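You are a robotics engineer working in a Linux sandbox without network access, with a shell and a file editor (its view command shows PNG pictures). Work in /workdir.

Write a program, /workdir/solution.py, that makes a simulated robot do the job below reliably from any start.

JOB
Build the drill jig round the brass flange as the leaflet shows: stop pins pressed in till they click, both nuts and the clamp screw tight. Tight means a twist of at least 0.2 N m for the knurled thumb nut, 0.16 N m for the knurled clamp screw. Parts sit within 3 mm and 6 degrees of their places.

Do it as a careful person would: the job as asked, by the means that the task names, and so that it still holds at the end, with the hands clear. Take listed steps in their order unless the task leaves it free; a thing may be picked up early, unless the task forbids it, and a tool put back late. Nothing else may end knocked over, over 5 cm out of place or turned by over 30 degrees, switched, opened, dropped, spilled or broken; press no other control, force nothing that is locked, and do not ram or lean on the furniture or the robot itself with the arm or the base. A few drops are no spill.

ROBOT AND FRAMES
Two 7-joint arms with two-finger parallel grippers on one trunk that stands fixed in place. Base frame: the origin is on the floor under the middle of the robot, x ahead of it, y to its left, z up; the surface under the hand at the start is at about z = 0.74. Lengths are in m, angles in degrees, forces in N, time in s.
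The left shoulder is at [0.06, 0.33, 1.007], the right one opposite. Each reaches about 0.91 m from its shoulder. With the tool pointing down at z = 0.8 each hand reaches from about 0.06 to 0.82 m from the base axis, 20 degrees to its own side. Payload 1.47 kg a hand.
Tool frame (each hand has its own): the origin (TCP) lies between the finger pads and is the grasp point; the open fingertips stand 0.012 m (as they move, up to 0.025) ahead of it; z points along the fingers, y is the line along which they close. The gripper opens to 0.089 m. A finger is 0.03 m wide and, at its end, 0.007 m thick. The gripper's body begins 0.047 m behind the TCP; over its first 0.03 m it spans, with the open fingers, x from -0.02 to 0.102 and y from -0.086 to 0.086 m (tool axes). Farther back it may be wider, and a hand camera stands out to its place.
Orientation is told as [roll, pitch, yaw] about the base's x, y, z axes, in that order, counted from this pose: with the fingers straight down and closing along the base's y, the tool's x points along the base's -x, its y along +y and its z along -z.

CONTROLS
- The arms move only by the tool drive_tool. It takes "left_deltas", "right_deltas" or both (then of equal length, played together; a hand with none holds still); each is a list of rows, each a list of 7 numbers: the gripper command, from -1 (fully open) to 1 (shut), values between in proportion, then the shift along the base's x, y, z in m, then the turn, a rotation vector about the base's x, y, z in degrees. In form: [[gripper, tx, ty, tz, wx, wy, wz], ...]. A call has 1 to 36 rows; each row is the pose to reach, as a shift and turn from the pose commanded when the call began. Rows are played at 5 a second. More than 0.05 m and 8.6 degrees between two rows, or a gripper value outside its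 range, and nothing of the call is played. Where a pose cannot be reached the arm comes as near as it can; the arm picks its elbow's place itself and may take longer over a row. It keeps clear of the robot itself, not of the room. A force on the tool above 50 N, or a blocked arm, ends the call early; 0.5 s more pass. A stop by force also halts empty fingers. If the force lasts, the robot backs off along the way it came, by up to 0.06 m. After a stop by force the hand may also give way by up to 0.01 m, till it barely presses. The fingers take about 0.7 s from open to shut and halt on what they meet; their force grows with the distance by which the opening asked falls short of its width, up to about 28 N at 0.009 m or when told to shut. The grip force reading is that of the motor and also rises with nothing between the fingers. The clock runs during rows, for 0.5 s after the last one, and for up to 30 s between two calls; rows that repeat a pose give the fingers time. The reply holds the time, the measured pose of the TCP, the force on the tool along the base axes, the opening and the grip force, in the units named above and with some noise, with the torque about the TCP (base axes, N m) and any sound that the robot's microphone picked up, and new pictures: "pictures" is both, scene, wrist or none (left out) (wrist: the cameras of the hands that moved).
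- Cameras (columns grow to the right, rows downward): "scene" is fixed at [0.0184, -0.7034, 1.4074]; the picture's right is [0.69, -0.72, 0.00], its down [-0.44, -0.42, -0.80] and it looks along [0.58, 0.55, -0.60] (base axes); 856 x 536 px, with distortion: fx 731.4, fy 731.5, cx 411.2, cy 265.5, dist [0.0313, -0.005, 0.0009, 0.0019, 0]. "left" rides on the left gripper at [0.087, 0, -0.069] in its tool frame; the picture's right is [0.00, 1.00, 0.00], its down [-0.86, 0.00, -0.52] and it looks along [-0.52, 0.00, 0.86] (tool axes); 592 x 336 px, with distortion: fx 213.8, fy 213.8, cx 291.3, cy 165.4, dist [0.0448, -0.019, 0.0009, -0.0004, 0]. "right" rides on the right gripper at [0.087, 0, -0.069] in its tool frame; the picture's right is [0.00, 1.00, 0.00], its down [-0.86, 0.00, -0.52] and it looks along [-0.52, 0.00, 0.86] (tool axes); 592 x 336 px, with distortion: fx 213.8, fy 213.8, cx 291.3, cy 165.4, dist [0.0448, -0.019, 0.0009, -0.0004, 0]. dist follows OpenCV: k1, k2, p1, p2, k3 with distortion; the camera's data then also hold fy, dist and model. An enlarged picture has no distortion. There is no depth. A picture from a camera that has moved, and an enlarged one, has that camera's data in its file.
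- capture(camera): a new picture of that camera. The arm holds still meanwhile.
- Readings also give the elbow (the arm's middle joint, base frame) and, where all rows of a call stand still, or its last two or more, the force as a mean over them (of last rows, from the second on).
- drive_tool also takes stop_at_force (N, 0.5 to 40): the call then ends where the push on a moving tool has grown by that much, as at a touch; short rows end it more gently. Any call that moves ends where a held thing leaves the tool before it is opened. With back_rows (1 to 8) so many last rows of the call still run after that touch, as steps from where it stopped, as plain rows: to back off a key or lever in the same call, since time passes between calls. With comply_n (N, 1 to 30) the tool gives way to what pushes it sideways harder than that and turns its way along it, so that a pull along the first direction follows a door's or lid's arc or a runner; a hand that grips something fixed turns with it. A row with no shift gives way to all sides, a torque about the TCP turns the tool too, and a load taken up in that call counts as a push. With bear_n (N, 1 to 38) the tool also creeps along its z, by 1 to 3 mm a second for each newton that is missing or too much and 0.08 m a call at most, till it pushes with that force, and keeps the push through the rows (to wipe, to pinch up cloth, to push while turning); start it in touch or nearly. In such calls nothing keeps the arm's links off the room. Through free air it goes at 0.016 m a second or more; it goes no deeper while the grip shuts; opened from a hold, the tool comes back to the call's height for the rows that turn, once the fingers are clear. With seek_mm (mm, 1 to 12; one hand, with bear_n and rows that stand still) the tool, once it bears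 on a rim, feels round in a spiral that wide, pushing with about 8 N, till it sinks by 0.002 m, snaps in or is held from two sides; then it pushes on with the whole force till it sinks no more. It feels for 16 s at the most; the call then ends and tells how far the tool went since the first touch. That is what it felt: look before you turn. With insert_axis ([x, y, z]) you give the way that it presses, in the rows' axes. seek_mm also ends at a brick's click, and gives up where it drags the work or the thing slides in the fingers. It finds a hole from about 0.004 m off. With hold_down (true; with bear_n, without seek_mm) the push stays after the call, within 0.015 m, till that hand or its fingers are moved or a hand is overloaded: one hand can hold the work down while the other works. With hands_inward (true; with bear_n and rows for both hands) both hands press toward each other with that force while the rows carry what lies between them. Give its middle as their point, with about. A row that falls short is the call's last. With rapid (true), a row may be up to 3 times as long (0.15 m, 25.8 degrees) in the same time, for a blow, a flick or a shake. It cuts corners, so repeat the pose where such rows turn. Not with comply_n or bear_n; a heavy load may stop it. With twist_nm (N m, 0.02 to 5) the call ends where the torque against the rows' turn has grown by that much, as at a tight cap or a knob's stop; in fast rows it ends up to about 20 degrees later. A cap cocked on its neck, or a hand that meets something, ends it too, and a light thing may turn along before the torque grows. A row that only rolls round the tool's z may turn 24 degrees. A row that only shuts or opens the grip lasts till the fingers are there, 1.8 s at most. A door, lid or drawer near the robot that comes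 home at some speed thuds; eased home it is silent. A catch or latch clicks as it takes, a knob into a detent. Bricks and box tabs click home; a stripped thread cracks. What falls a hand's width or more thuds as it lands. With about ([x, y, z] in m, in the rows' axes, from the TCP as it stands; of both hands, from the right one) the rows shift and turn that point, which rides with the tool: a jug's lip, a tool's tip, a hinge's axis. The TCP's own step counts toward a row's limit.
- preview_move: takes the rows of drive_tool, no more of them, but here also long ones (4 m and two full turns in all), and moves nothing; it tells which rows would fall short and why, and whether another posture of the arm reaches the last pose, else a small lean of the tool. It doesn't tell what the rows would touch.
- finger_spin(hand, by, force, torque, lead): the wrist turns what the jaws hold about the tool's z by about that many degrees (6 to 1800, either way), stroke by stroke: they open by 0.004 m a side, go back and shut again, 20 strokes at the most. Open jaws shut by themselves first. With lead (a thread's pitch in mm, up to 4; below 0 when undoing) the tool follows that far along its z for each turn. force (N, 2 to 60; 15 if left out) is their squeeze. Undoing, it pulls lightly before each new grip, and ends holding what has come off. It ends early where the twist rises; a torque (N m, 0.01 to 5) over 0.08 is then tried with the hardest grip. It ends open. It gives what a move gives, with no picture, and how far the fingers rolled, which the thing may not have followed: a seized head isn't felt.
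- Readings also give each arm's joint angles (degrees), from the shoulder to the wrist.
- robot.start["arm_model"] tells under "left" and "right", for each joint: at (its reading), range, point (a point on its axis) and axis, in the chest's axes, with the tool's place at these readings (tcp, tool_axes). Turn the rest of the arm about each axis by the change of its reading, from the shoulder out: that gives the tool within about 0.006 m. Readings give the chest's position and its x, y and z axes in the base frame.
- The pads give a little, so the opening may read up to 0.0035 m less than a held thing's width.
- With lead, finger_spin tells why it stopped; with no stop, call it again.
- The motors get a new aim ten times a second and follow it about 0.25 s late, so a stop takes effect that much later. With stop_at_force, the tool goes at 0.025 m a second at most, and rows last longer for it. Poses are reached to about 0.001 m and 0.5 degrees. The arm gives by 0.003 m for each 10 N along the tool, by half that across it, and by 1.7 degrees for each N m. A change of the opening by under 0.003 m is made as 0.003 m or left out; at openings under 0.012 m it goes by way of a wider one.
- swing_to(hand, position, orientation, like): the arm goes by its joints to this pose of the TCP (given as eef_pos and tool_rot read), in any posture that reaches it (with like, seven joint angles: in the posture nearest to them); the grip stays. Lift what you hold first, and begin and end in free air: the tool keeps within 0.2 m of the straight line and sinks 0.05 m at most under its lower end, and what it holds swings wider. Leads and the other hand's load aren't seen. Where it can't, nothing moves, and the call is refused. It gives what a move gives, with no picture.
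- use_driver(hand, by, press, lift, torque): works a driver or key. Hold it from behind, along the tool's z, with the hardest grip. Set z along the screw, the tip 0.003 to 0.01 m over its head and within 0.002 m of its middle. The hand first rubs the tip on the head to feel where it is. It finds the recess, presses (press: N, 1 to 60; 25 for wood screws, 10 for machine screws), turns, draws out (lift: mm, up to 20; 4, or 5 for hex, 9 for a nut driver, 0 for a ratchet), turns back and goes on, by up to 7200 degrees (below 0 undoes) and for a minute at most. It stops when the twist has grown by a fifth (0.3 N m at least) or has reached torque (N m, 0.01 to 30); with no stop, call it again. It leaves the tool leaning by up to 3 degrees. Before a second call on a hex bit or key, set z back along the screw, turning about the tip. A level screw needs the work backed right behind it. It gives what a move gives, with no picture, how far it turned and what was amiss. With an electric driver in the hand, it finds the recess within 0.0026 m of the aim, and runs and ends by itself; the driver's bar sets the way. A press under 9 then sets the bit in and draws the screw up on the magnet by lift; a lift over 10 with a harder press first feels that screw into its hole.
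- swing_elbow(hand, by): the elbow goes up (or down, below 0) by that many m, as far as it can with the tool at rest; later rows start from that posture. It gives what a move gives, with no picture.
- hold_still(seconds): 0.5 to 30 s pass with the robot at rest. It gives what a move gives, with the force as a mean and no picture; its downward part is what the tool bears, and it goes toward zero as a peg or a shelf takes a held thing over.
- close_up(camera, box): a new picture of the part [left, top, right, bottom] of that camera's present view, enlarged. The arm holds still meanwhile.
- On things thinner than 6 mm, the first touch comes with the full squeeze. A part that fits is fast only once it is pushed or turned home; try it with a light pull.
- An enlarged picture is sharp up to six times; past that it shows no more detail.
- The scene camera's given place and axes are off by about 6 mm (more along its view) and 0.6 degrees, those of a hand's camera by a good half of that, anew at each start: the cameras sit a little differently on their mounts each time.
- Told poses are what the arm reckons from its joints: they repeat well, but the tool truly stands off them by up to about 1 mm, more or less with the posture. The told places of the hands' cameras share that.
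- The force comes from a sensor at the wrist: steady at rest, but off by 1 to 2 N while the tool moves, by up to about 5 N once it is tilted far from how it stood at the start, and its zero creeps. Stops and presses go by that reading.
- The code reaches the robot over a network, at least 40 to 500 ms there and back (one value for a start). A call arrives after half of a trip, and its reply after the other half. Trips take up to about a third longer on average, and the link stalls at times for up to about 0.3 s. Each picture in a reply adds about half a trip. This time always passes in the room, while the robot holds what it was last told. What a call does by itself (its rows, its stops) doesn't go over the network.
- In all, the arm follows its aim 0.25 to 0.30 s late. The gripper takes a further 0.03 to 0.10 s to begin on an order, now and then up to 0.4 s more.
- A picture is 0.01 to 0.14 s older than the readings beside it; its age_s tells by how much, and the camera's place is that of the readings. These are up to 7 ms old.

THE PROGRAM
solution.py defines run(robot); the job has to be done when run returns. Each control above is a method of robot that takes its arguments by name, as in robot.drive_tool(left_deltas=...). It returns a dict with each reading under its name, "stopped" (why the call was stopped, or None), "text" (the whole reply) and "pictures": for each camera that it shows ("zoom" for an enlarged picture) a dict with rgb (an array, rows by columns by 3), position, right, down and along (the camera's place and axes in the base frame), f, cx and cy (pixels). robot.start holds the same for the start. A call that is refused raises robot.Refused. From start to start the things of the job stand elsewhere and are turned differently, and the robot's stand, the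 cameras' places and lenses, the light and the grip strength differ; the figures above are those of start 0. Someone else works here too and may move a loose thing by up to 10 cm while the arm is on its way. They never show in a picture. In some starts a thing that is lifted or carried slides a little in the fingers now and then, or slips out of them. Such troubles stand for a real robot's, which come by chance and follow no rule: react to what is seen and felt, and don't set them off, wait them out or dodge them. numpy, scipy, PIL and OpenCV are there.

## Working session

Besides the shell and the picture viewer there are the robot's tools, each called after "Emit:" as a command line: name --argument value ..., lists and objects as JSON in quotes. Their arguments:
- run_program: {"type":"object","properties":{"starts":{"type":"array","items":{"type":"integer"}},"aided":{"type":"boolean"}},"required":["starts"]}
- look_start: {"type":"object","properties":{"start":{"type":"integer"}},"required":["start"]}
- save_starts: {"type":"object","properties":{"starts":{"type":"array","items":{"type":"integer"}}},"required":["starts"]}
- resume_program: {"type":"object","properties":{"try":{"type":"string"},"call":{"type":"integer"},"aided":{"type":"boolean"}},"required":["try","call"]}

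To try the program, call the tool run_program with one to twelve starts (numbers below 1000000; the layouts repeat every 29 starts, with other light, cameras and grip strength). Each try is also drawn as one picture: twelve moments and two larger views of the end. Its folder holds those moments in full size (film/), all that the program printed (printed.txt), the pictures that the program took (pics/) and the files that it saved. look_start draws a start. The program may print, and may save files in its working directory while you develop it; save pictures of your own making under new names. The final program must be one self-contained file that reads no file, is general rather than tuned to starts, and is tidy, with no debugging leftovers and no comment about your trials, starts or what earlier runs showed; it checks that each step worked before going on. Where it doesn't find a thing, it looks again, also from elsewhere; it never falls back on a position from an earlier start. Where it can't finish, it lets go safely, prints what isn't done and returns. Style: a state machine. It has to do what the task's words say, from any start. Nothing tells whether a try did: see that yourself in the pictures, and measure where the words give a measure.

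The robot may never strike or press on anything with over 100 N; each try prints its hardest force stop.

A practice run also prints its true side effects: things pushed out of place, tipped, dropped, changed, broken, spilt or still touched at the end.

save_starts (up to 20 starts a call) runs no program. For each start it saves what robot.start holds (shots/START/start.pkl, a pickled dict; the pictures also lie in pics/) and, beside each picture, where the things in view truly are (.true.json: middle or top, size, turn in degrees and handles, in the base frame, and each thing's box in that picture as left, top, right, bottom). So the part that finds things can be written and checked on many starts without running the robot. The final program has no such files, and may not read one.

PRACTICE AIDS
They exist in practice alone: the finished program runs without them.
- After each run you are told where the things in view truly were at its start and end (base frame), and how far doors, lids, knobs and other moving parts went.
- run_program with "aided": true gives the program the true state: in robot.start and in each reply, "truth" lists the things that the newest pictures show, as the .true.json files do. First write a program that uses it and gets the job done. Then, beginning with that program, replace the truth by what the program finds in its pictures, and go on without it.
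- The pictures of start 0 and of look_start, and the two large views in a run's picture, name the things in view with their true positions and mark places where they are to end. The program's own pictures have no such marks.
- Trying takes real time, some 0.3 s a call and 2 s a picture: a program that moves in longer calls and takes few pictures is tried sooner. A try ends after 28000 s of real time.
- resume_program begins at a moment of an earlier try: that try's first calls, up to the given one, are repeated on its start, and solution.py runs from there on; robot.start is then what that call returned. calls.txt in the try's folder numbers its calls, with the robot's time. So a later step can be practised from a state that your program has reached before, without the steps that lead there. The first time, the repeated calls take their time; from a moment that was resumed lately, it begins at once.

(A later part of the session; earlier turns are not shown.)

Emit:
run_program --starts '[10,11,12,13,14,15,16,17,18,19]' --aided true

```text
start 10: the program ran to its end; ended at 44 s after 47 calls; force stops 0; side effects: none; picture: runs/018_start10/film.png
truly, at the start (base frame, m): jig base middle [0.545, -0.183, 0.78], turned -90.0 degrees; rest bar middle [0.457, -0.103, 0.748], turned -64.0 degrees; spacer pillar middle [0.45, 0.083, 0.76], turned 98.0 degrees; thick washer middle [0.505, -0.351, 0.774], turned -87.0 degrees; rest bar middle [0.773, -0.168, 0.748], turned -88.0 degrees; spacer pillar middle [0.743, 0.136, 0.76], turned 176.0 degrees; thick washer middle [0.508, -0.411, 0.774], turned -87.0 degrees; centre spigot middle [0.42, 0.022, 0.755], turned -117.0 degrees; brass flange middle [0.627, -0.011, 0.766], turned 121.0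 degrees; clamp pad middle [0.58, 0.127, 0.747], turned 91.0 degrees; drill bush middle [0.414, -0.115, 0.754], turned -73.0 degrees; drill bush middle [0.624, -0.187, 0.754], turned 180.0 degrees; drill bush middle [0.425, -0.296, 0.754], turned 43.0 degrees; drill bush middle [0.458, -0.178, 0.754], turned -118.0 degrees; bush plate middle [0.706, -0.169, 0.761], turned -93.0 degrees; stop pin middle [0.819, 0.083, 0.746], turned -157.0 degrees
truly, at the end (base frame, m): jig base middle [0.545, -0.183, 0.78], turned -90.0 degrees; rest bar middle [0.457, -0.103, 0.748], turned -64.0 degrees; spacer pillar middle [0.45, 0.083, 0.76], turned 98.0 degrees; thick washer middle [0.505, -0.351, 0.774], turned -87.0 degrees; rest bar middle [0.773, -0.168, 0.748], turned -88.0 degrees; spacer pillar middle [0.743, 0.136, 0.76], turned 176.0 degrees; thick washer middle [0.508, -0.411, 0.774], turned -87.0 degrees; centre spigot middle [0.42, 0.022, 0.755], turned -117.0 degrees; brass flange middle [0.627, -0.011, 0.766], turned 121.0 degrees; clamp pad middle [0.58, 0.127, 0.747], turned 91.0 degrees; drill bush middle [0.414, -0.115, 0.754], turned -73.0 degrees; drill bush middle [0.624, -0.187, 0.754], turned 180.0 degrees; drill bush middle [0.425, -0.296, 0.754], turned 43.0 degrees; drill bush middle [0.458, -0.178, 0.754], turned -118.0 degrees; bush plate middle [0.706, -0.169, 0.761], turned -93.0 degrees; stop pin middle [0.819, 0.083, 0.746], turned -157.0 degrees

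start 11: the program ran to its end; ended at 51 s after 47 calls; force stops 0; side effects: none; picture: runs/018_start11/film.png
truly, at the start (base frame, m): jig base middle [0.545, -0.233, 0.78], turned -90.0 degrees; rest bar middle [0.678, 0.006, 0.766], turned -161.0 degrees; spacer pillar middle [0.698, -0.107, 0.76], turned -48.0 degrees; thick washer middle [0.479, -0.41, 0.774], turned -91.0 degrees; rest bar middle [0.688, 0.085, 0.748], turned 24.0 degrees; spacer pillar middle [0.64, -0.249, 0.76], turned 161.0 degrees; thick washer middle [0.478, -0.47, 0.774], turned -91.0 degrees; centre spigot middle [0.437, -0.065, 0.755], turned 54.0 degrees; brass flange middle [0.534, -0.045, 0.766], turned 151.0 degrees; clamp pad middle [0.529, 0.054, 0.747], turned -15.0 degrees; drill bush middle [0.382, -0.32, 0.754], turned -164.0 degrees; drill bush middle [0.641, -0.178, 0.754], turned 101.0 degrees; drill bush middle [0.415, -0.427, 0.754], turned 140.0 degrees; drill bush middle [0.759, -0.302, 0.754], turned 39.0 degrees; bush plate middle [0.699, -0.247, 0.761], turned -91.0 degrees; stop pin middle [0.616, -0.105, 0.746], turned -178.0 degrees
truly, at the end (base frame, m): jig base middle [0.545, -0.233, 0.78], turned -90.0 degrees; rest bar middle [0.678, 0.006, 0.766], turned -161.0 degrees; spacer pillar middle [0.698, -0.107, 0.76], turned -48.0 degrees; thick washer middle [0.479, -0.41, 0.774], turned -91.0 degrees; rest bar middle [0.688, 0.085, 0.748], turned 24.0 degrees; spacer pillar middle [0.64, -0.249, 0.76], turned 161.0 degrees; thick washer middle [0.478, -0.47, 0.774], turned -91.0 degrees; centre spigot middle [0.437, -0.065, 0.755], turned 54.0 degrees; brass flange middle [0.534, -0.045, 0.766], turned 151.0 degrees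; clamp pad middle [0.529, 0.054, 0.747], turned -15.0 degrees; drill bush middle [0.382, -0.32, 0.754], turned -164.0 degrees; drill bush middle [0.641, -0.178, 0.754], turned 101.0 degrees; drill bush middle [0.415, -0.427, 0.754], turned 140.0 degrees; drill bush middle [0.759, -0.302, 0.754], turned 39.0 degrees; bush plate middle [0.699, -0.247, 0.761], turned -91.0 degrees; stop pin middle [0.616, -0.105, 0.746], turned -178.0 degrees

start 12: the program ran to its end; ended at 38 s after 47 calls; force stops 0; side effects: none; picture: runs/018_start12/film.png
truly, at the start (base frame, m): jig base middle [0.595, -0.233, 0.78], turned -90.0 degrees; rest bar middle [0.493, 0.035, 0.748], turned 136.0 degrees; spacer pillar middle [0.84, 0.065, 0.76], turned -165.0 degrees; thick washer middle [0.551, -0.403, 0.774], turned -90.0 degrees; rest bar middle [0.545, -0.033, 0.766], turned -48.0 degrees; spacer pillar middle [0.664, 0.078, 0.76], turned 119.0 degrees; thick washer middle [0.551, -0.463, 0.774], turned -90.0 degrees; centre spigot middle [0.675, -0.345, 0.755], turned -175.0 degrees; brass flange middle [0.484, -0.121, 0.748], turned 176.0 degrees; clamp pad middle [0.544, 0.04, 0.752], turned -77.0 degrees; drill bush middle [0.479, -0.226, 0.754], turned -77.0 degrees; drill bush middle [0.687, -0.239, 0.754], turned -18.0 degrees; drill bush middle [0.478, -0.288, 0.754], turned -148.0 degrees; drill bush middle [0.603, -0.52, 0.754], turned 59.0 degrees; bush plate middle [0.745, -0.233, 0.761], turned -90.0 degrees; stop pin middle [0.802, -0.282, 0.746], turned -105.0 degrees
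truly, at the end (base frame, m): jig base middle [0.595, -0.233, 0.78], turned -90.0 degrees; rest bar middle [0.493, 0.035, 0.748], turned 136.0 degrees; spacer pillar middle [0.84, 0.065, 0.76], turned -165.0 degrees; thick washer middle [0.551, -0.403, 0.774], turned -90.0 degrees; rest bar middle [0.545, -0.033, 0.766], turned -48.0 degrees; spacer pillar middle [0.664, 0.078, 0.76], turned 119.0 degrees; thick washer middle [0.551, -0.463, 0.774], turned -90.0 degrees; centre spigot middle [0.675, -0.345, 0.755], turned -175.0 degrees; brass flange middle [0.484, -0.121, 0.748], turned 176.0 degrees; clamp pad middle [0.544, 0.04, 0.752], turned -77.0 degrees; drill bush middle [0.479, -0.226, 0.754], turned -77.0 degrees; drill bush middle [0.687, -0.239, 0.754], turned -18.0 degrees; drill bush middle [0.478, -0.288, 0.754], turned -148.0 degrees; drill bush middle [0.603, -0.52, 0.754], turned 59.0 degrees; bush plate middle [0.745, -0.233, 0.761], turned -90.0 degrees; stop pin middle [0.802, -0.282, 0.746], turned -105.0 degrees

start 13: the program ran to its end; ended at 56 s after 47 calls; force stops 0; side effects: none; picture: runs/018_start13/film.png
truly, at the start (base frame, m): jig base middle [0.635, -0.142, 0.78], turned -173.0 degrees; rest bar middle [0.648, 0.118, 0.748], turned 141.0 degrees; spacer pillar middle [0.692, -0.007, 0.778], turned -13.0 degrees; thick washer middle [0.609, -0.334, 0.774], turned -86.0 degrees; rest bar middle [0.741, 0.127, 0.748], turned 130.0 degrees; spacer pillar middle [0.701, -0.065, 0.759], turned -32.0 degrees; thick washer middle [0.613, -0.394, 0.774], turned -86.0 degrees; centre spigot middle [0.523, -0.263, 0.755], turned -153.0 degrees; brass flange middle [0.583, -0.014, 0.766], turned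 79.0 degrees; clamp pad middle [0.839, 0.114, 0.747], turned 121.0 degrees; drill bush middle [0.719, -0.455, 0.754], turned -87.0 degrees; drill bush middle [0.422, -0.29, 0.754], turned 46.0 degrees; drill bush middle [0.72, -0.253, 0.754], turned -18.0 degrees; drill bush middle [0.423, -0.226, 0.754], turned -123.0 degrees; bush plate middle [0.777, -0.14, 0.761], turned -87.0 degrees; stop pin middle [0.501, 0.043, 0.746], turned -119.0 degrees
truly, at the end (base frame, m): jig base middle [0.635, -0.142, 0.78], turned -173.0 degrees; rest bar middle [0.648, 0.118, 0.748], turned 141.0 degrees; spacer pillar middle [0.692, -0.007, 0.778], turned -13.0 degrees; thick washer middle [0.609, -0.334, 0.774], turned -86.0 degrees; rest bar middle [0.741, 0.127, 0.748], turned 130.0 degrees; spacer pillar middle [0.701, -0.065, 0.759], turned -32.0 degrees; thick washer middle [0.613, -0.394, 0.774], turned -86.0 degrees; centre spigot middle [0.523, -0.263, 0.755], turned -153.0 degrees; brass flange middle [0.583, -0.014, 0.766], turned 79.0 degrees; clamp pad middle [0.839, 0.114, 0.747], turned 121.0 degrees; drill bush middle [0.719, -0.455, 0.754], turned -87.0 degrees; drill bush middle [0.422, -0.29, 0.754], turned 46.0 degrees; drill bush middle [0.72, -0.253, 0.754], turned -18.0 degrees; drill bush middle [0.423, -0.226, 0.754], turned -123.0 degrees; bush plate middle [0.777, -0.14, 0.761], turned -87.0 degrees; stop pin middle [0.501, 0.043, 0.746], turned -119.0 degrees

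start 14: the program ran to its end; ended at 67 s after 47 calls; force stops 0; side effects: none; picture: runs/018_start14/film.png
truly, at the start (base frame, m): jig base middle [0.443, -0.267, 0.78], turned -119.0 degrees; rest bar middle [0.477, -0.128, 0.766], turned -180.0 degrees; spacer pillar middle [0.514, -0.055, 0.778], turned 162.0 degrees; thick washer middle [0.501, -0.453, 0.774], turned -90.0 degrees; rest bar middle [0.631, -0.309, 0.748], turned -81.0 degrees; spacer pillar middle [0.593, -0.171, 0.76], turned -41.0 degrees; thick washer middle [0.501, -0.513, 0.774], turned -90.0 degrees; centre spigot middle [0.4, -0.104, 0.755], turned -100.0 degrees; brass flange middle [0.649, -0.014, 0.763], turned 32.0 degrees; clamp pad middle [0.739, -0.167, 0.747], turned 49.0 degrees; drill bush middle [0.614, -0.362, 0.754], turned -37.0 degrees; drill bush middle [0.66, -0.569, 0.749], turned 30.0 degrees; drill bush middle [0.634, -0.223, 0.754], turned 124.0 degrees; drill bush middle [0.436, -0.457, 0.754], turned -125.0 degrees; bush plate middle [0.726, -0.292, 0.761], turned -96.0 degrees; stop pin middle [0.498, 0.02, 0.746], turned 144.0 degrees
truly, at the end (base frame, m): jig base middle [0.443, -0.267, 0.78], turned -119.0 degrees; rest bar middle [0.477, -0.128, 0.766], turned -180.0 degrees; spacer pillar middle [0.514, -0.055, 0.778], turned 162.0 degrees; thick washer middle [0.501, -0.453, 0.774], turned -90.0 degrees; rest bar middle [0.631, -0.309, 0.748], turned -81.0 degrees; spacer pillar middle [0.593, -0.171, 0.76], turned -41.0 degrees; thick washer middle [0.501, -0.513, 0.774], turned -90.0 degrees; centre spigot middle [0.4, -0.104, 0.755], turned -100.0 degrees; brass flange middle [0.649, -0.014, 0.763], turned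 32.0 degrees; clamp pad middle [0.739, -0.167, 0.747], turned 49.0 degrees; drill bush middle [0.614, -0.362, 0.754], turned -37.0 degrees; drill bush middle [0.66, -0.569, 0.749], turned 30.0 degrees; drill bush middle [0.634, -0.223, 0.754], turned 124.0 degrees; drill bush middle [0.436, -0.457, 0.754], turned -125.0 degrees; bush plate middle [0.726, -0.292, 0.761], turned -96.0 degrees; stop pin middle [0.498, 0.02, 0.746], turned 144.0 degrees

start 15: the program ran to its end; ended at 68 s after 47 calls; force stops 0; side effects: none; picture: runs/018_start15/film.png
truly, at the start (base frame, m): jig base middle [0.595, -0.183, 0.78], turned -90.0 degrees; rest bar middle [0.729, 0.106, 0.748], turned -78.0 degrees; spacer pillar middle [0.645, -0.007, 0.778], turned -111.0 degrees; thick washer middle [0.551, -0.353, 0.774], turned -90.0 degrees; rest bar middle [0.674, 0.108, 0.748], turned -21.0 degrees; spacer pillar middle [0.496, 0.014, 0.75], turned -93.0 degrees; thick washer middle [0.551, -0.413, 0.774], turned -90.0 degrees; centre spigot middle [0.422, -0.029, 0.755], turned 39.0 degrees; brass flange middle [0.554, 0.082, 0.76], turned -2.0 degrees; clamp pad middle [0.471, 0.068, 0.747], turned -99.0 degrees; drill bush middle [0.389, -0.337, 0.754], turned 32.0 degrees; drill bush middle [0.753, -0.467, 0.754], turned -49.0 degrees; drill bush middle [0.507, -0.192, 0.754], turned 0.0 degrees; drill bush middle [0.653, -0.461, 0.754], turned 142.0 degrees; bush plate middle [0.768, -0.183, 0.761], turned -84.0 degrees; stop pin middle [0.691, -0.093, 0.746], turned -97.0 degrees
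truly, at the end (base frame, m): jig base middle [0.595, -0.183, 0.78], turned -90.0 degrees; rest bar middle [0.729, 0.106, 0.748], turned -78.0 degrees; spacer pillar middle [0.645, -0.007, 0.778], turned -111.0 degrees; thick washer middle [0.551, -0.353, 0.774], turned -90.0 degrees; rest bar middle [0.674, 0.108, 0.748], turned -21.0 degrees; spacer pillar middle [0.496, 0.014, 0.75], turned -93.0 degrees; thick washer middle [0.551, -0.413, 0.774], turned -90.0 degrees; centre spigot middle [0.422, -0.029, 0.755], turned 39.0 degrees; brass flange middle [0.554, 0.082, 0.76], turned -2.0 degrees; clamp pad middle [0.471, 0.068, 0.747], turned -99.0 degrees; drill bush middle [0.389, -0.337, 0.754], turned 32.0 degrees; drill bush middle [0.753, -0.467, 0.754], turned -49.0 degrees; drill bush middle [0.507, -0.192, 0.754], turned 0.0 degrees; drill bush middle [0.653, -0.461, 0.754], turned 142.0 degrees; bush plate middle [0.768, -0.183, 0.761], turned -84.0 degrees; stop pin middle [0.691, -0.093, 0.746], turned -97.0 degrees

start 16: the program ran to its end; ended at 42 s after 47 calls; force stops 0; side effects: none; picture: runs/018_start16/film.png
truly, at the start (base frame, m): jig base middle [0.595, -0.183, 0.78], turned -90.0 degrees; rest bar middle [0.485, -0.203, 0.748], turned 120.0 degrees; spacer pillar middle [0.66, 0.113, 0.76], turned 177.0 degrees; thick washer middle [0.551, -0.353, 0.774], turned -90.0 degrees; rest bar middle [0.778, 0.101, 0.748], turned 0.0 degrees; spacer pillar middle [0.693, -0.212, 0.76], turned 80.0 degrees; thick washer middle [0.551, -0.413, 0.774], turned -90.0 degrees; centre spigot middle [0.806, -0.082, 0.755], turned -135.0 degrees; brass flange middle [0.476, 0.054, 0.748], turned -1.0 degrees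; clamp pad middle [0.696, -0.066, 0.747], turned -60.0 degrees; drill bush middle [0.422, -0.23, 0.754], turned 16.0 degrees; drill bush middle [0.423, -0.286, 0.754], turned 34.0 degrees; drill bush middle [0.889, -0.438, 0.754], turned -112.0 degrees; drill bush middle [0.489, -0.346, 0.749], turned -54.0 degrees; bush plate middle [0.751, -0.202, 0.761], turned -92.0 degrees; stop pin middle [0.562, 0.122, 0.746], turned 38.0 degrees
truly, at the end (base frame, m): jig base middle [0.595, -0.183, 0.78], turned -90.0 degrees; rest bar middle [0.485, -0.203, 0.748], turned 120.0 degrees; spacer pillar middle [0.66, 0.113, 0.76], turned 177.0 degrees; thick washer middle [0.551, -0.353, 0.774], turned -90.0 degrees; rest bar middle [0.778, 0.101, 0.748], turned 0.0 degrees; spacer pillar middle [0.693, -0.212, 0.76], turned 80.0 degrees; thick washer middle [0.551, -0.413, 0.774], turned -90.0 degrees; centre spigot middle [0.806, -0.082, 0.755], turned -135.0 degrees; brass flange middle [0.476, 0.054, 0.748], turned -1.0 degrees; clamp pad middle [0.696, -0.066, 0.747], turned -60.0 degrees; drill bush middle [0.422, -0.23, 0.754], turned 16.0 degrees; drill bush middle [0.423, -0.286, 0.754], turned 34.0 degrees; drill bush middle [0.889, -0.438, 0.754], turned -112.0 degrees; drill bush middle [0.489, -0.346, 0.749], turned -54.0 degrees; bush plate middle [0.751, -0.202, 0.761], turned -92.0 degrees; stop pin middle [0.562, 0.122, 0.746], turned 38.0 degrees

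start 17: the program ran to its end; ended at 48 s after 47 calls; force stops 0; side effects: none; picture: runs/018_start17/film.png
truly, at the start (base frame, m): jig base middle [0.595, -0.183, 0.78], turned -90.0 degrees; rest bar middle [0.554, -0.053, 0.748], turned 177.0 degrees; spacer pillar middle [0.653, 0.047, 0.778], turned 108.0 degrees; thick washer middle [0.567, -0.37, 0.774], turned -91.0 degrees; rest bar middle [0.699, 0.11, 0.748], turned 178.0 degrees; spacer pillar middle [0.723, 0.014, 0.778], turned -141.0 degrees; thick washer middle [0.566, -0.43, 0.774], turned -91.0 degrees; centre spigot middle [0.443, -0.073, 0.752], turned 178.0 degrees; brass flange middle [0.425, 0.056, 0.76], turned 88.0 degrees; clamp pad middle [0.749, 0.062, 0.747], turned -39.0 degrees; drill bush middle [0.459, -0.208, 0.754], turned -5.0 degrees; drill bush middle [0.81, -0.283, 0.754], turned -113.0 degrees; drill bush middle [0.509, -0.238, 0.754], turned -55.0 degrees; drill bush middle [0.45, -0.391, 0.754], turned -87.0 degrees; bush plate middle [0.743, -0.181, 0.761], turned -91.0 degrees; stop pin middle [0.679, -0.139, 0.746], turned -24.0 degrees
truly, at the end (base frame, m): jig base middle [0.595, -0.183, 0.78], turned -90.0 degrees; rest bar middle [0.554, -0.053, 0.748], turned 177.0 degrees; spacer pillar middle [0.653, 0.047, 0.778], turned 108.0 degrees; thick washer middle [0.567, -0.37, 0.774], turned -91.0 degrees; rest bar middle [0.699, 0.11, 0.748], turned 178.0 degrees; spacer pillar middle [0.723, 0.014, 0.778], turned -141.0 degrees; thick washer middle [0.566, -0.43, 0.774], turned -91.0 degrees; centre spigot middle [0.443, -0.073, 0.752], turned 178.0 degrees; brass flange middle [0.425, 0.056, 0.76], turned 88.0 degrees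; clamp pad middle [0.749, 0.062, 0.747], turned -39.0 degrees; drill bush middle [0.459, -0.208, 0.754], turned -5.0 degrees; drill bush middle [0.81, -0.283, 0.754], turned -113.0 degrees; drill bush middle [0.509, -0.238, 0.754], turned -55.0 degrees; drill bush middle [0.45, -0.391, 0.754], turned -87.0 degrees; bush plate middle [0.743, -0.181, 0.761], turned -91.0 degrees; stop pin middle [0.679, -0.139, 0.746], turned -24.0 degrees

start 18: the program ran to its end; ended at 50 s after 47 calls; force stops 0; side effects: none; picture: runs/018_start18/film.png
truly, at the start (base frame, m): jig base middle [0.545, -0.283, 0.78], turned -90.0 degrees; rest bar middle [0.419, -0.219, 0.748], turned -137.0 degrees; spacer pillar middle [0.683, -0.071, 0.778], turned 26.0 degrees; thick washer middle [0.501, -0.453, 0.774], turned -90.0 degrees; rest bar middle [0.574, 0.025, 0.748], turned 130.0 degrees; spacer pillar middle [0.468, -0.244, 0.76], turned 76.0 degrees; thick washer middle [0.501, -0.513, 0.774], turned -90.0 degrees; centre spigot middle [0.446, -0.153, 0.755], turned -94.0 degrees; brass flange middle [0.487, -0.001, 0.76], turned 88.0 degrees; clamp pad middle [0.76, -0.318, 0.747], turned -2.0 degrees; drill bush middle [0.464, -0.285, 0.754], turned -94.0 degrees; drill bush middle [0.382, -0.269, 0.754], turned 95.0 degrees; drill bush middle [0.557, -0.562, 0.754], turned 44.0 degrees; drill bush middle [0.451, -0.396, 0.754], turned 178.0 degrees; bush plate middle [0.672, -0.264, 0.761], turned -84.0 degrees; stop pin middle [0.54, -0.162, 0.746], turned 176.0 degrees
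truly, at the end (base frame, m): jig base middle [0.545, -0.283, 0.78], turned -90.0 degrees; rest bar middle [0.419, -0.219, 0.748], turned -137.0 degrees; spacer pillar middle [0.683, -0.071, 0.778], turned 26.0 degrees; thick washer middle [0.501, -0.453, 0.774], turned -90.0 degrees; rest bar middle [0.574, 0.025, 0.748], turned 130.0 degrees; spacer pillar middle [0.468, -0.244, 0.76], turned 76.0 degrees; thick washer middle [0.501, -0.513, 0.774], turned -90.0 degrees; centre spigot middle [0.446, -0.153, 0.755], turned -94.0 degrees; brass flange middle [0.487, -0.001, 0.76], turned 88.0 degrees; clamp pad middle [0.76, -0.318, 0.747], turned -2.0 degrees; drill bush middle [0.464, -0.285, 0.754], turned -94.0 degrees; drill bush middle [0.382, -0.269, 0.754], turned 95.0 degrees; drill bush middle [0.557, -0.562, 0.754], turned 44.0 degrees; drill bush middle [0.451, -0.396, 0.754], turned 178.0 degrees; bush plate middle [0.672, -0.264, 0.761], turned -84.0 degrees; stop pin middle [0.54, -0.162, 0.746], turned 176.0 degrees

start 19: the program ran to its end; ended at 45 s after 47 calls; force stops 0; side effects: none; picture: runs/018_start19/film.png
truly, at the start (base frame, m): jig base middle [0.545, -0.212, 0.78], turned 151.0 degrees; rest bar middle [0.685, -0.081, 0.766], turned 36.0 degrees; spacer pillar middle [0.799, 0.044, 0.76], turned -55.0 degrees; thick washer middle [0.501, -0.403, 0.774], turned -90.0 degrees; rest bar middle [0.554, 0.07, 0.748], turned 95.0 degrees; spacer pillar middle [0.73, 0.007, 0.778], turned 68.0 degrees; thick washer middle [0.501, -0.463, 0.774], turned -90.0 degrees; centre spigot middle [0.71, 0.052, 0.755], turned 62.0 degrees; brass flange middle [0.451, -0.025, 0.761], turned 171.0 degrees;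 clamp pad middle [0.508, 0.074, 0.747], turned 63.0 degrees; drill bush middle [0.627, -0.519, 0.749], turned -170.0 degrees; drill bush middle [0.68, -0.52, 0.754], turned -34.0 degrees; drill bush middle [0.509, -0.341, 0.754], turned 93.0 degrees; drill bush middle [0.418, -0.271, 0.754], turned 81.0 degrees; bush plate middle [0.724, -0.242, 0.761], turned -107.0 degrees; stop pin middle [0.559, -0.109, 0.746], turned -29.0 degrees
truly, at the end (base frame, m): jig base middle [0.545, -0.212, 0.78], turned 151.0 degrees; rest bar middle [0.685, -0.081, 0.766], turned 36.0 degrees; spacer pillar middle [0.799, 0.044, 0.76], turned -55.0 degrees; thick washer middle [0.501, -0.403, 0.774], turned -90.0 degrees; rest bar middle [0.554, 0.07, 0.748], turned 95.0 degrees; spacer pillar middle [0.73, 0.007, 0.778], turned 68.0 degrees; thick washer middle [0.501, -0.463, 0.774], turned -90.0 degrees; centre spigot middle [0.71, 0.052, 0.755], turned 62.0 degrees; brass flange middle [0.451, -0.025, 0.761], turned 171.0 degrees; clamp pad middle [0.508, 0.074, 0.747], turned 63.0 degrees; drill bush middle [0.627, -0.519, 0.749], turned -170.0 degrees; drill bush middle [0.68, -0.52, 0.754], turned -34.0 degrees; drill bush middle [0.509, -0.341, 0.754], turned 93.0 degrees; drill bush middle [0.418, -0.271, 0.754], turned 81.0 degrees; bush plate middle [0.724, -0.242, 0.761], turned -107.0 degrees; stop pin middle [0.559, -0.109, 0.746], turned -29.0 degrees
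```

Emit:
run_program --starts '[20,21,22,23,24,25,26,27,28]' --aided true

```text
start 20: the program ran to its end; ended at 48 s after 47 calls; force stops 0; side effects: none; picture: runs/019_start20/film.png
truly, at the start (base frame, m): jig base middle [0.545, -0.183, 0.78], turned -90.0 degrees; rest bar middle [0.686, 0.129, 0.748], turned 132.0 degrees; spacer pillar middle [0.651, 0.1, 0.75], turned -1.0 degrees; thick washer middle [0.508, -0.357, 0.774], turned -92.0 degrees; rest bar middle [0.588, 0.095, 0.745], turned -156.0 degrees; spacer pillar middle [0.756, 0.11, 0.76], turned -27.0 degrees; thick washer middle [0.507, -0.417, 0.774], turned -92.0 degrees; centre spigot middle [0.674, -0.071, 0.755], turned -59.0 degrees; brass flange middle [0.478, 0.102, 0.76], turned 136.0 degrees; clamp pad middle [0.615, -0.013, 0.76], turned -90.0 degrees; drill bush middle [0.443, -0.257, 0.754], turned -3.0 degrees; drill bush middle [0.707, -0.296, 0.754], turned 135.0 degrees; drill bush middle [0.431, -0.176, 0.754], turned -171.0 degrees; drill bush middle [0.639, -0.233, 0.754], turned -56.0 degrees; bush plate middle [0.699, -0.184, 0.761], turned -90.0 degrees; stop pin middle [0.836, 0.072, 0.746], turned 98.0 degrees
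truly, at the end (base frame, m): jig base middle [0.545, -0.183, 0.78], turned -90.0 degrees; rest bar middle [0.686, 0.129, 0.748], turned 132.0 degrees; spacer pillar middle [0.651, 0.1, 0.75], turned -1.0 degrees; thick washer middle [0.508, -0.357, 0.774], turned -92.0 degrees; rest bar middle [0.588, 0.095, 0.745], turned -156.0 degrees; spacer pillar middle [0.756, 0.11, 0.76], turned -27.0 degrees; thick washer middle [0.507, -0.417, 0.774], turned -92.0 degrees; centre spigot middle [0.674, -0.071, 0.755], turned -59.0 degrees; brass flange middle [0.478, 0.102, 0.76], turned 136.0 degrees; clamp pad middle [0.615, -0.013, 0.76], turned -90.0 degrees; drill bush middle [0.443, -0.257, 0.754], turned -3.0 degrees; drill bush middle [0.707, -0.296, 0.754], turned 135.0 degrees; drill bush middle [0.431, -0.176, 0.754], turned -171.0 degrees; drill bush middle [0.639, -0.233, 0.754], turned -56.0 degrees; bush plate middle [0.699, -0.184, 0.761], turned -90.0 degrees; stop pin middle [0.836, 0.072, 0.746], turned 98.0 degrees

start 21: the program ran to its end; ended at 44 s after 47 calls; force stops 0; side effects: none; picture: runs/019_start21/film.png
truly, at the start (base frame, m): jig base middle [0.418, -0.222, 0.78], turned -116.0 degrees; rest bar middle [0.669, 0.076, 0.748], turned 22.0 degrees; spacer pillar middle [0.79, 0.071, 0.76], turned 75.0 degrees; thick washer middle [0.501, -0.403, 0.774], turned -90.0 degrees; rest bar middle [0.758, -0.22, 0.748], turned -165.0 degrees; spacer pillar middle [0.559, -0.167, 0.76], turned 173.0 degrees; thick washer middle [0.501, -0.463, 0.774], turned -90.0 degrees; centre spigot middle [0.74, 0.063, 0.755], turned -98.0 degrees; brass flange middle [0.491, 0.035, 0.763], turned 165.0 degrees; clamp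 pad middle [0.409, -0.057, 0.747], turned 76.0 degrees; drill bush middle [0.682, -0.345, 0.754], turned -177.0 degrees; drill bush middle [0.414, -0.373, 0.754], turned -32.0 degrees; drill bush middle [0.812, -0.486, 0.754], turned 167.0 degrees; drill bush middle [0.616, -0.506, 0.754], turned 175.0 degrees; bush plate middle [0.695, -0.233, 0.761], turned -90.0 degrees; stop pin middle [0.636, -0.201, 0.746], turned -91.0 degrees
truly, at the end (base frame, m): jig base middle [0.418, -0.222, 0.78], turned -116.0 degrees; rest bar middle [0.669, 0.076, 0.748], turned 22.0 degrees; spacer pillar middle [0.79, 0.071, 0.76], turned 75.0 degrees; thick washer middle [0.501, -0.403, 0.774], turned -90.0 degrees; rest bar middle [0.758, -0.22, 0.748], turned -165.0 degrees; spacer pillar middle [0.559, -0.167, 0.76], turned 173.0 degrees; thick washer middle [0.501, -0.463, 0.774], turned -90.0 degrees; centre spigot middle [0.74, 0.063, 0.755], turned -98.0 degrees; brass flange middle [0.491, 0.035, 0.763], turned 165.0 degrees; clamp pad middle [0.409, -0.057, 0.747], turned 76.0 degrees; drill bush middle [0.682, -0.345, 0.754], turned -177.0 degrees; drill bush middle [0.414, -0.373, 0.754], turned -32.0 degrees; drill bush middle [0.812, -0.486, 0.754], turned 167.0 degrees; drill bush middle [0.616, -0.506, 0.754], turned 175.0 degrees; bush plate middle [0.695, -0.233, 0.761], turned -90.0 degrees; stop pin middle [0.636, -0.201, 0.746], turned -91.0 degrees

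start 22: the program ran to its end; ended at 55 s after 47 calls; force stops 0; side effects: none; picture: runs/019_start22/film.png
truly, at the start (base frame, m): jig base middle [0.547, -0.198, 0.78], turned -5.0 degrees; rest bar middle [0.628, 0.005, 0.766], turned 79.0 degrees; spacer pillar middle [0.62, 0.054, 0.76], turned 39.0 degrees; thick washer middle [0.494, -0.38, 0.774], turned -90.0 degrees; rest bar middle [0.672, -0.122, 0.748], turned 46.0 degrees; spacer pillar middle [0.76, -0.308, 0.76], turned -127.0 degrees; thick washer middle [0.495, -0.44, 0.774], turned -90.0 degrees; centre spigot middle [0.413, -0.101, 0.755], turned 5.0 degrees; brass flange middle [0.42, 0.022, 0.748], turned -101.0 degrees; clamp pad middle [0.724, -0.119, 0.747], turned -113.0 degrees; drill bush middle [0.427, -0.286, 0.754], turned -2.0 degrees; drill bush middle [0.367, -0.327, 0.754], turned -54.0 degrees; drill bush middle [0.624, -0.499, 0.754], turned -79.0 degrees; drill bush middle [0.309, -0.317, 0.754], turned -146.0 degrees; bush plate middle [0.698, -0.244, 0.761], turned -88.0 degrees; stop pin middle [0.519, 0.064, 0.746], turned -130.0 degrees
truly, at the end (base frame, m): jig base middle [0.547, -0.198, 0.78], turned -5.0 degrees; rest bar middle [0.628, 0.005, 0.766], turned 79.0 degrees; spacer pillar middle [0.62, 0.054, 0.76], turned 39.0 degrees; thick washer middle [0.494, -0.38, 0.774], turned -90.0 degrees; rest bar middle [0.672, -0.122, 0.748], turned 46.0 degrees; spacer pillar middle [0.76, -0.308, 0.76], turned -127.0 degrees; thick washer middle [0.495, -0.44, 0.774], turned -90.0 degrees; centre spigot middle [0.413, -0.101, 0.755], turned 5.0 degrees; brass flange middle [0.42, 0.022, 0.748], turned -101.0 degrees; clamp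 pad middle [0.724, -0.119, 0.747], turned -113.0 degrees; drill bush middle [0.427, -0.286, 0.754], turned -2.0 degrees; drill bush middle [0.367, -0.327, 0.754], turned -54.0 degrees; drill bush middle [0.624, -0.499, 0.754], turned -79.0 degrees; drill bush middle [0.309, -0.317, 0.754], turned -146.0 degrees; bush plate middle [0.698, -0.244, 0.761], turned -88.0 degrees; stop pin middle [0.519, 0.064, 0.746], turned -130.0 degrees

start 23: the program ran to its end; ended at 48 s after 47 calls; force stops 0; side effects: none; picture: runs/019_start23/film.png
truly, at the start (base frame, m): jig base middle [0.496, -0.119, 0.78], turned 0.0 degrees; rest bar middle [0.483, -0.204, 0.748], turned -45.0 degrees; spacer pillar middle [0.664, 0.13, 0.76], turned 146.0 degrees; thick washer middle [0.543, -0.363, 0.774], turned -91.0 degrees; rest bar middle [0.559, 0.12, 0.748], turned -46.0 degrees; spacer pillar middle [0.616, -0.034, 0.778], turned -22.0 degrees; thick washer middle [0.542, -0.423, 0.774], turned -91.0 degrees; centre spigot middle [0.469, 0.09, 0.755], turned 145.0 degrees; brass flange middle [0.488, -0.011, 0.759], turned -149.0 degrees; clamp pad middle [0.822, 0.091, 0.747], turned -81.0 degrees; drill bush middle [0.674, -0.257, 0.754], turned -53.0 degrees; drill bush middle [0.623, -0.186, 0.754], turned 143.0 degrees; drill bush middle [0.411, -0.222, 0.754], turned -106.0 degrees; drill bush middle [0.811, -0.218, 0.754], turned 36.0 degrees; bush plate middle [0.745, -0.183, 0.761], turned -90.0 degrees; stop pin middle [0.647, -0.092, 0.746], turned -148.0 degrees
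truly, at the end (base frame, m): jig base middle [0.496, -0.119, 0.78], turned 0.0 degrees; rest bar middle [0.483, -0.204, 0.748], turned -45.0 degrees; spacer pillar middle [0.664, 0.13, 0.76], turned 146.0 degrees; thick washer middle [0.543, -0.363, 0.774], turned -91.0 degrees; rest bar middle [0.559, 0.12, 0.748], turned -46.0 degrees; spacer pillar middle [0.616, -0.034, 0.778], turned -22.0 degrees; thick washer middle [0.542, -0.423, 0.774], turned -91.0 degrees; centre spigot middle [0.469, 0.09, 0.755], turned 145.0 degrees; brass flange middle [0.488, -0.011, 0.759], turned -149.0 degrees; clamp pad middle [0.822, 0.091, 0.747], turned -81.0 degrees; drill bush middle [0.674, -0.257, 0.754], turned -53.0 degrees; drill bush middle [0.623, -0.186, 0.754], turned 143.0 degrees; drill bush middle [0.411, -0.222, 0.754], turned -106.0 degrees; drill bush middle [0.811, -0.218, 0.754], turned 36.0 degrees; bush plate middle [0.745, -0.183, 0.761], turned -90.0 degrees; stop pin middle [0.647, -0.092, 0.746], turned -148.0 degrees

start 24: the program ran to its end; ended at 52 s after 47 calls; force stops 0; side effects: none; picture: runs/019_start24/film.png
truly, at the start (base frame, m): jig base middle [0.545, -0.233, 0.78], turned -90.0 degrees; rest bar middle [0.635, -0.107, 0.759], turned -57.0 degrees; spacer pillar middle [0.659, -0.031, 0.778], turned 40.0 degrees; thick washer middle [0.415, -0.396, 0.774], turned -91.0 degrees; rest bar middle [0.76, -0.122, 0.748], turned -84.0 degrees; spacer pillar middle [0.601, 0.049, 0.76], turned -173.0 degrees; thick washer middle [0.414, -0.456, 0.774], turned -91.0 degrees; centre spigot middle [0.656, 0.081, 0.755], turned 13.0 degrees; brass flange middle [0.478, -0.075, 0.764], turned -3.0 degrees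; clamp pad middle [0.413, -0.177, 0.747], turned -32.0 degrees; drill bush middle [0.633, -0.258, 0.754], turned 52.0 degrees; drill bush middle [0.465, -0.168, 0.754], turned -91.0 degrees; drill bush middle [0.627, -0.212, 0.754], turned -89.0 degrees; drill bush middle [0.736, -0.391, 0.754], turned -134.0 degrees; bush plate middle [0.691, -0.252, 0.761], turned -90.0 degrees; stop pin middle [0.419, 0.013, 0.746], turned -180.0 degrees
truly, at the end (base frame, m): jig base middle [0.545, -0.233, 0.78], turned -90.0 degrees; rest bar middle [0.635, -0.107, 0.759], turned -57.0 degrees; spacer pillar middle [0.659, -0.031, 0.778], turned 40.0 degrees; thick washer middle [0.415, -0.396, 0.774], turned -91.0 degrees; rest bar middle [0.76, -0.122, 0.748], turned -84.0 degrees; spacer pillar middle [0.601, 0.049, 0.76], turned -173.0 degrees; thick washer middle [0.414, -0.456, 0.774], turned -91.0 degrees; centre spigot middle [0.656, 0.081, 0.755], turned 13.0 degrees; brass flange middle [0.478, -0.075, 0.764], turned -3.0 degrees; clamp pad middle [0.413, -0.177, 0.747], turned -32.0 degrees; drill bush middle [0.633, -0.258, 0.754], turned 52.0 degrees; drill bush middle [0.465, -0.168, 0.754], turned -91.0 degrees; drill bush middle [0.627, -0.212, 0.754], turned -89.0 degrees; drill bush middle [0.736, -0.391, 0.754], turned -134.0 degrees; bush plate middle [0.691, -0.252, 0.761], turned -90.0 degrees; stop pin middle [0.419, 0.013, 0.746], turned -180.0 degrees

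start 25: the program ran to its end; ended at 56 s after 47 calls; force stops 0; side effects: none; picture: runs/019_start25/film.png
truly, at the start (base frame, m): jig base middle [0.595, -0.233, 0.78], turned -90.0 degrees; rest bar middle [0.498, -0.091, 0.748], turned -48.0 degrees; spacer pillar middle [0.762, -0.126, 0.75], turned 2.0 degrees; thick washer middle [0.551, -0.403, 0.774], turned -90.0 degrees; rest bar middle [0.47, -0.152, 0.748], turned 25.0 degrees; spacer pillar middle [0.775, -0.347, 0.76], turned -178.0 degrees; thick washer middle [0.551, -0.463, 0.774], turned -90.0 degrees; centre spigot middle [0.683, -0.149, 0.755], turned -140.0 degrees; brass flange middle [0.491, 0.04, 0.748], turned -90.0 degrees; clamp pad middle [0.859, 0.015, 0.747], turned 97.0 degrees; drill bush middle [0.685, -0.294, 0.754], turned 54.0 degrees; drill bush middle [0.807, -0.523, 0.754], turned -95.0 degrees; drill bush middle [0.496, -0.263, 0.754], turned -50.0 degrees; drill bush middle [0.684, -0.231, 0.754], turned -55.0 degrees; bush plate middle [0.745, -0.233, 0.761], turned -90.0 degrees; stop pin middle [0.632, 0.074, 0.746], turned -95.0 degrees
truly, at the end (base frame, m): jig base middle [0.595, -0.233, 0.78], turned -90.0 degrees; rest bar middle [0.498, -0.091, 0.748], turned -48.0 degrees; spacer pillar middle [0.762, -0.126, 0.75], turned 2.0 degrees; thick washer middle [0.551, -0.403, 0.774], turned -90.0 degrees; rest bar middle [0.47, -0.152, 0.748], turned 25.0 degrees; spacer pillar middle [0.775, -0.347, 0.76], turned -178.0 degrees; thick washer middle [0.551, -0.463, 0.774], turned -90.0 degrees; centre spigot middle [0.683, -0.149, 0.755], turned -140.0 degrees; brass flange middle [0.491, 0.04, 0.748], turned -90.0 degrees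; clamp pad middle [0.859, 0.015, 0.747], turned 97.0 degrees; drill bush middle [0.685, -0.294, 0.754], turned 54.0 degrees; drill bush middle [0.807, -0.523, 0.754], turned -95.0 degrees; drill bush middle [0.496, -0.263, 0.754], turned -50.0 degrees; drill bush middle [0.684, -0.231, 0.754], turned -55.0 degrees; bush plate middle [0.745, -0.233, 0.761], turned -90.0 degrees; stop pin middle [0.632, 0.074, 0.746], turned -95.0 degrees

start 26: the program ran to its end; ended at 42 s after 47 calls; force stops 0; side effects: none; picture: runs/019_start26/film.png
truly, at the start (base frame, m): jig base middle [0.537, -0.205, 0.78], turned -83.0 degrees; rest bar middle [0.565, 0.121, 0.748], turned 110.0 degrees; spacer pillar middle [0.617, 0.114, 0.76], turned 65.0 degrees; thick washer middle [0.551, -0.353, 0.774], turned -90.0 degrees; rest bar middle [0.641, -0.109, 0.748], turned -104.0 degrees; spacer pillar middle [0.661, 0.022, 0.778], turned -63.0 degrees; thick washer middle [0.551, -0.413, 0.774], turned -90.0 degrees; centre spigot middle [0.416, -0.135, 0.755], turned -167.0 degrees; brass flange middle [0.497, 0.022, 0.76], turned 40.0 degrees; clamp pad middle [0.714, 0.077, 0.747], turned -115.0 degrees; drill bush middle [0.654, -0.174, 0.754], turned 101.0 degrees; drill bush middle [0.626, -0.264, 0.754], turned -152.0 degrees; drill bush middle [0.378, -0.227, 0.754], turned -60.0 degrees; drill bush middle [0.772, -0.452, 0.755], turned 64.0 degrees; bush plate middle [0.745, -0.183, 0.761], turned -90.0 degrees; stop pin middle [0.719, 0.131, 0.746], turned 35.0 degrees
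truly, at the end (base frame, m): jig base middle [0.537, -0.205, 0.78], turned -83.0 degrees; rest bar middle [0.565, 0.121, 0.748], turned 110.0 degrees; spacer pillar middle [0.617, 0.114, 0.76], turned 65.0 degrees; thick washer middle [0.551, -0.353, 0.774], turned -90.0 degrees; rest bar middle [0.641, -0.109, 0.748], turned -104.0 degrees; spacer pillar middle [0.661, 0.022, 0.778], turned -63.0 degrees; thick washer middle [0.551, -0.413, 0.774], turned -90.0 degrees; centre spigot middle [0.416, -0.135, 0.755], turned -167.0 degrees; brass flange middle [0.497, 0.022, 0.76], turned 40.0 degrees; clamp pad middle [0.714, 0.077, 0.747], turned -115.0 degrees; drill bush middle [0.654, -0.174, 0.754], turned 101.0 degrees; drill bush middle [0.626, -0.264, 0.754], turned -152.0 degrees; drill bush middle [0.378, -0.227, 0.754], turned -60.0 degrees; drill bush middle [0.772, -0.452, 0.755], turned 64.0 degrees; bush plate middle [0.745, -0.183, 0.761], turned -90.0 degrees; stop pin middle [0.719, 0.131, 0.746], turned 35.0 degrees

start 27: the program ran to its end; ended at 50 s after 47 calls; force stops 0; side effects: none; picture: runs/019_start27/film.png
truly, at the start (base frame, m): jig base middle [0.556, -0.219, 0.78], turned 83.0 degrees; rest bar middle [0.758, 0.063, 0.748], turned 22.0 degrees; spacer pillar middle [0.714, -0.121, 0.76], turned -103.0 degrees; thick washer middle [0.509, -0.399, 0.774], turned -91.0 degrees; rest bar middle [0.693, 0.059, 0.748], turned 150.0 degrees; spacer pillar middle [0.806, 0.049, 0.76], turned 177.0 degrees; thick washer middle [0.509, -0.459, 0.774], turned -91.0 degrees; centre spigot middle [0.64, 0.072, 0.755], turned -23.0 degrees; brass flange middle [0.435, -0.136, 0.748], turned -90.0 degrees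; clamp pad middle [0.557, 0.073, 0.747], turned 127.0 degrees; drill bush middle [0.45, -0.253, 0.754], turned -50.0 degrees; drill bush middle [0.389, -0.328, 0.754], turned 125.0 degrees; drill bush middle [0.742, -0.167, 0.754], turned 165.0 degrees; drill bush middle [0.437, -0.393, 0.754], turned -34.0 degrees; bush plate middle [0.662, -0.245, 0.761], turned -91.0 degrees; stop pin middle [0.349, -0.117, 0.746], turned -82.0 degrees
truly, at the end (base frame, m): jig base middle [0.556, -0.219, 0.78], turned 83.0 degrees; rest bar middle [0.758, 0.063, 0.748], turned 22.0 degrees; spacer pillar middle [0.714, -0.121, 0.76], turned -103.0 degrees; thick washer middle [0.509, -0.399, 0.774], turned -91.0 degrees; rest bar middle [0.693, 0.059, 0.748], turned 150.0 degrees; spacer pillar middle [0.806, 0.049, 0.76], turned 177.0 degrees; thick washer middle [0.509, -0.459, 0.774], turned -91.0 degrees; centre spigot middle [0.64, 0.072, 0.755], turned -23.0 degrees; brass flange middle [0.435, -0.136, 0.748], turned -90.0 degrees; clamp pad middle [0.557, 0.073, 0.747], turned 127.0 degrees; drill bush middle [0.45, -0.253, 0.754], turned -50.0 degrees; drill bush middle [0.389, -0.328, 0.754], turned 125.0 degrees; drill bush middle [0.742, -0.167, 0.754], turned 165.0 degrees; drill bush middle [0.437, -0.393, 0.754], turned -34.0 degrees; bush plate middle [0.662, -0.245, 0.761], turned -91.0 degrees; stop pin middle [0.349, -0.117, 0.746], turned -82.0 degrees

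start 28: the program ran to its end; ended at 64 s after 47 calls; force stops 0; side effects: none; picture: runs/019_start28/film.png
truly, at the start (base frame, m): jig base middle [0.545, -0.183, 0.78], turned -90.0 degrees; rest bar middle [0.745, 0.028, 0.766], turned 28.0 degrees; spacer pillar middle [0.746, 0.112, 0.76], turned -154.0 degrees; thick washer middle [0.511, -0.367, 0.774], turned -88.0 degrees; rest bar middle [0.409, -0.206, 0.748], turned -141.0 degrees; spacer pillar middle [0.622, -0.259, 0.76], turned 87.0 degrees; thick washer middle [0.513, -0.427, 0.774], turned -88.0 degrees; centre spigot middle [0.461, -0.281, 0.755], turned -1.0 degrees; brass flange middle [0.413, -0.088, 0.748], turned -44.0 degrees; clamp pad middle [0.422, 0.054, 0.747], turned 21.0 degrees; drill bush middle [0.436, -0.375, 0.754], turned 109.0 degrees; drill bush middle [0.588, -0.31, 0.754], turned -15.0 degrees; drill bush middle [0.35, -0.244, 0.754], turned -43.0 degrees; drill bush middle [0.41, -0.432, 0.754], turned -169.0 degrees; bush plate middle [0.708, -0.182, 0.761], turned -112.0 degrees; stop pin middle [0.493, -0.061, 0.746], turned 180.0 degrees
truly, at the end (base frame, m): jig base middle [0.545, -0.183, 0.78], turned -90.0 degrees; rest bar middle [0.745, 0.028, 0.766], turned 28.0 degrees; spacer pillar middle [0.746, 0.112, 0.76], turned -154.0 degrees; thick washer middle [0.511, -0.367, 0.774], turned -88.0 degrees; rest bar middle [0.409, -0.206, 0.748], turned -141.0 degrees; spacer pillar middle [0.622, -0.259, 0.76], turned 87.0 degrees; thick washer middle [0.513, -0.427, 0.774], turned -88.0 degrees; centre spigot middle [0.461, -0.281, 0.755], turned -1.0 degrees; brass flange middle [0.413, -0.088, 0.748], turned -44.0 degrees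; clamp pad middle [0.422, 0.054, 0.747], turned 21.0 degrees; drill bush middle [0.436, -0.375, 0.754], turned 109.0 degrees; drill bush middle [0.588, -0.31, 0.754], turned -15.0 degrees; drill bush middle [0.35, -0.244, 0.754], turned -43.0 degrees; drill bush middle [0.41, -0.432, 0.754], turned -169.0 degrees; bush plate middle [0.708, -0.182, 0.761], turned -112.0 degrees; stop pin middle [0.493, -0.061, 0.746], turned 180.0 degrees
```

```bash
cd /workdir; for d in runs/018_* runs/019_*; do echo -n "$d $(ls $d/pics/*_zoom.png | wc -l); "; done
```

```text
runs/018_start10 32; runs/018_start11 32; runs/018_start12 32; runs/018_start13 32; runs/018_start14 32; runs/018_start15 32; runs/018_start16 32; runs/018_start17 32; runs/018_start18 32; runs/018_start19 32; runs/019_start20 32; runs/019_start21 32; runs/019_start22 32; runs/019_start23 32; runs/019_start24 32; runs/019_start25 32; runs/019_start26 32; runs/019_start27 32; runs/019_start28 32; 
```

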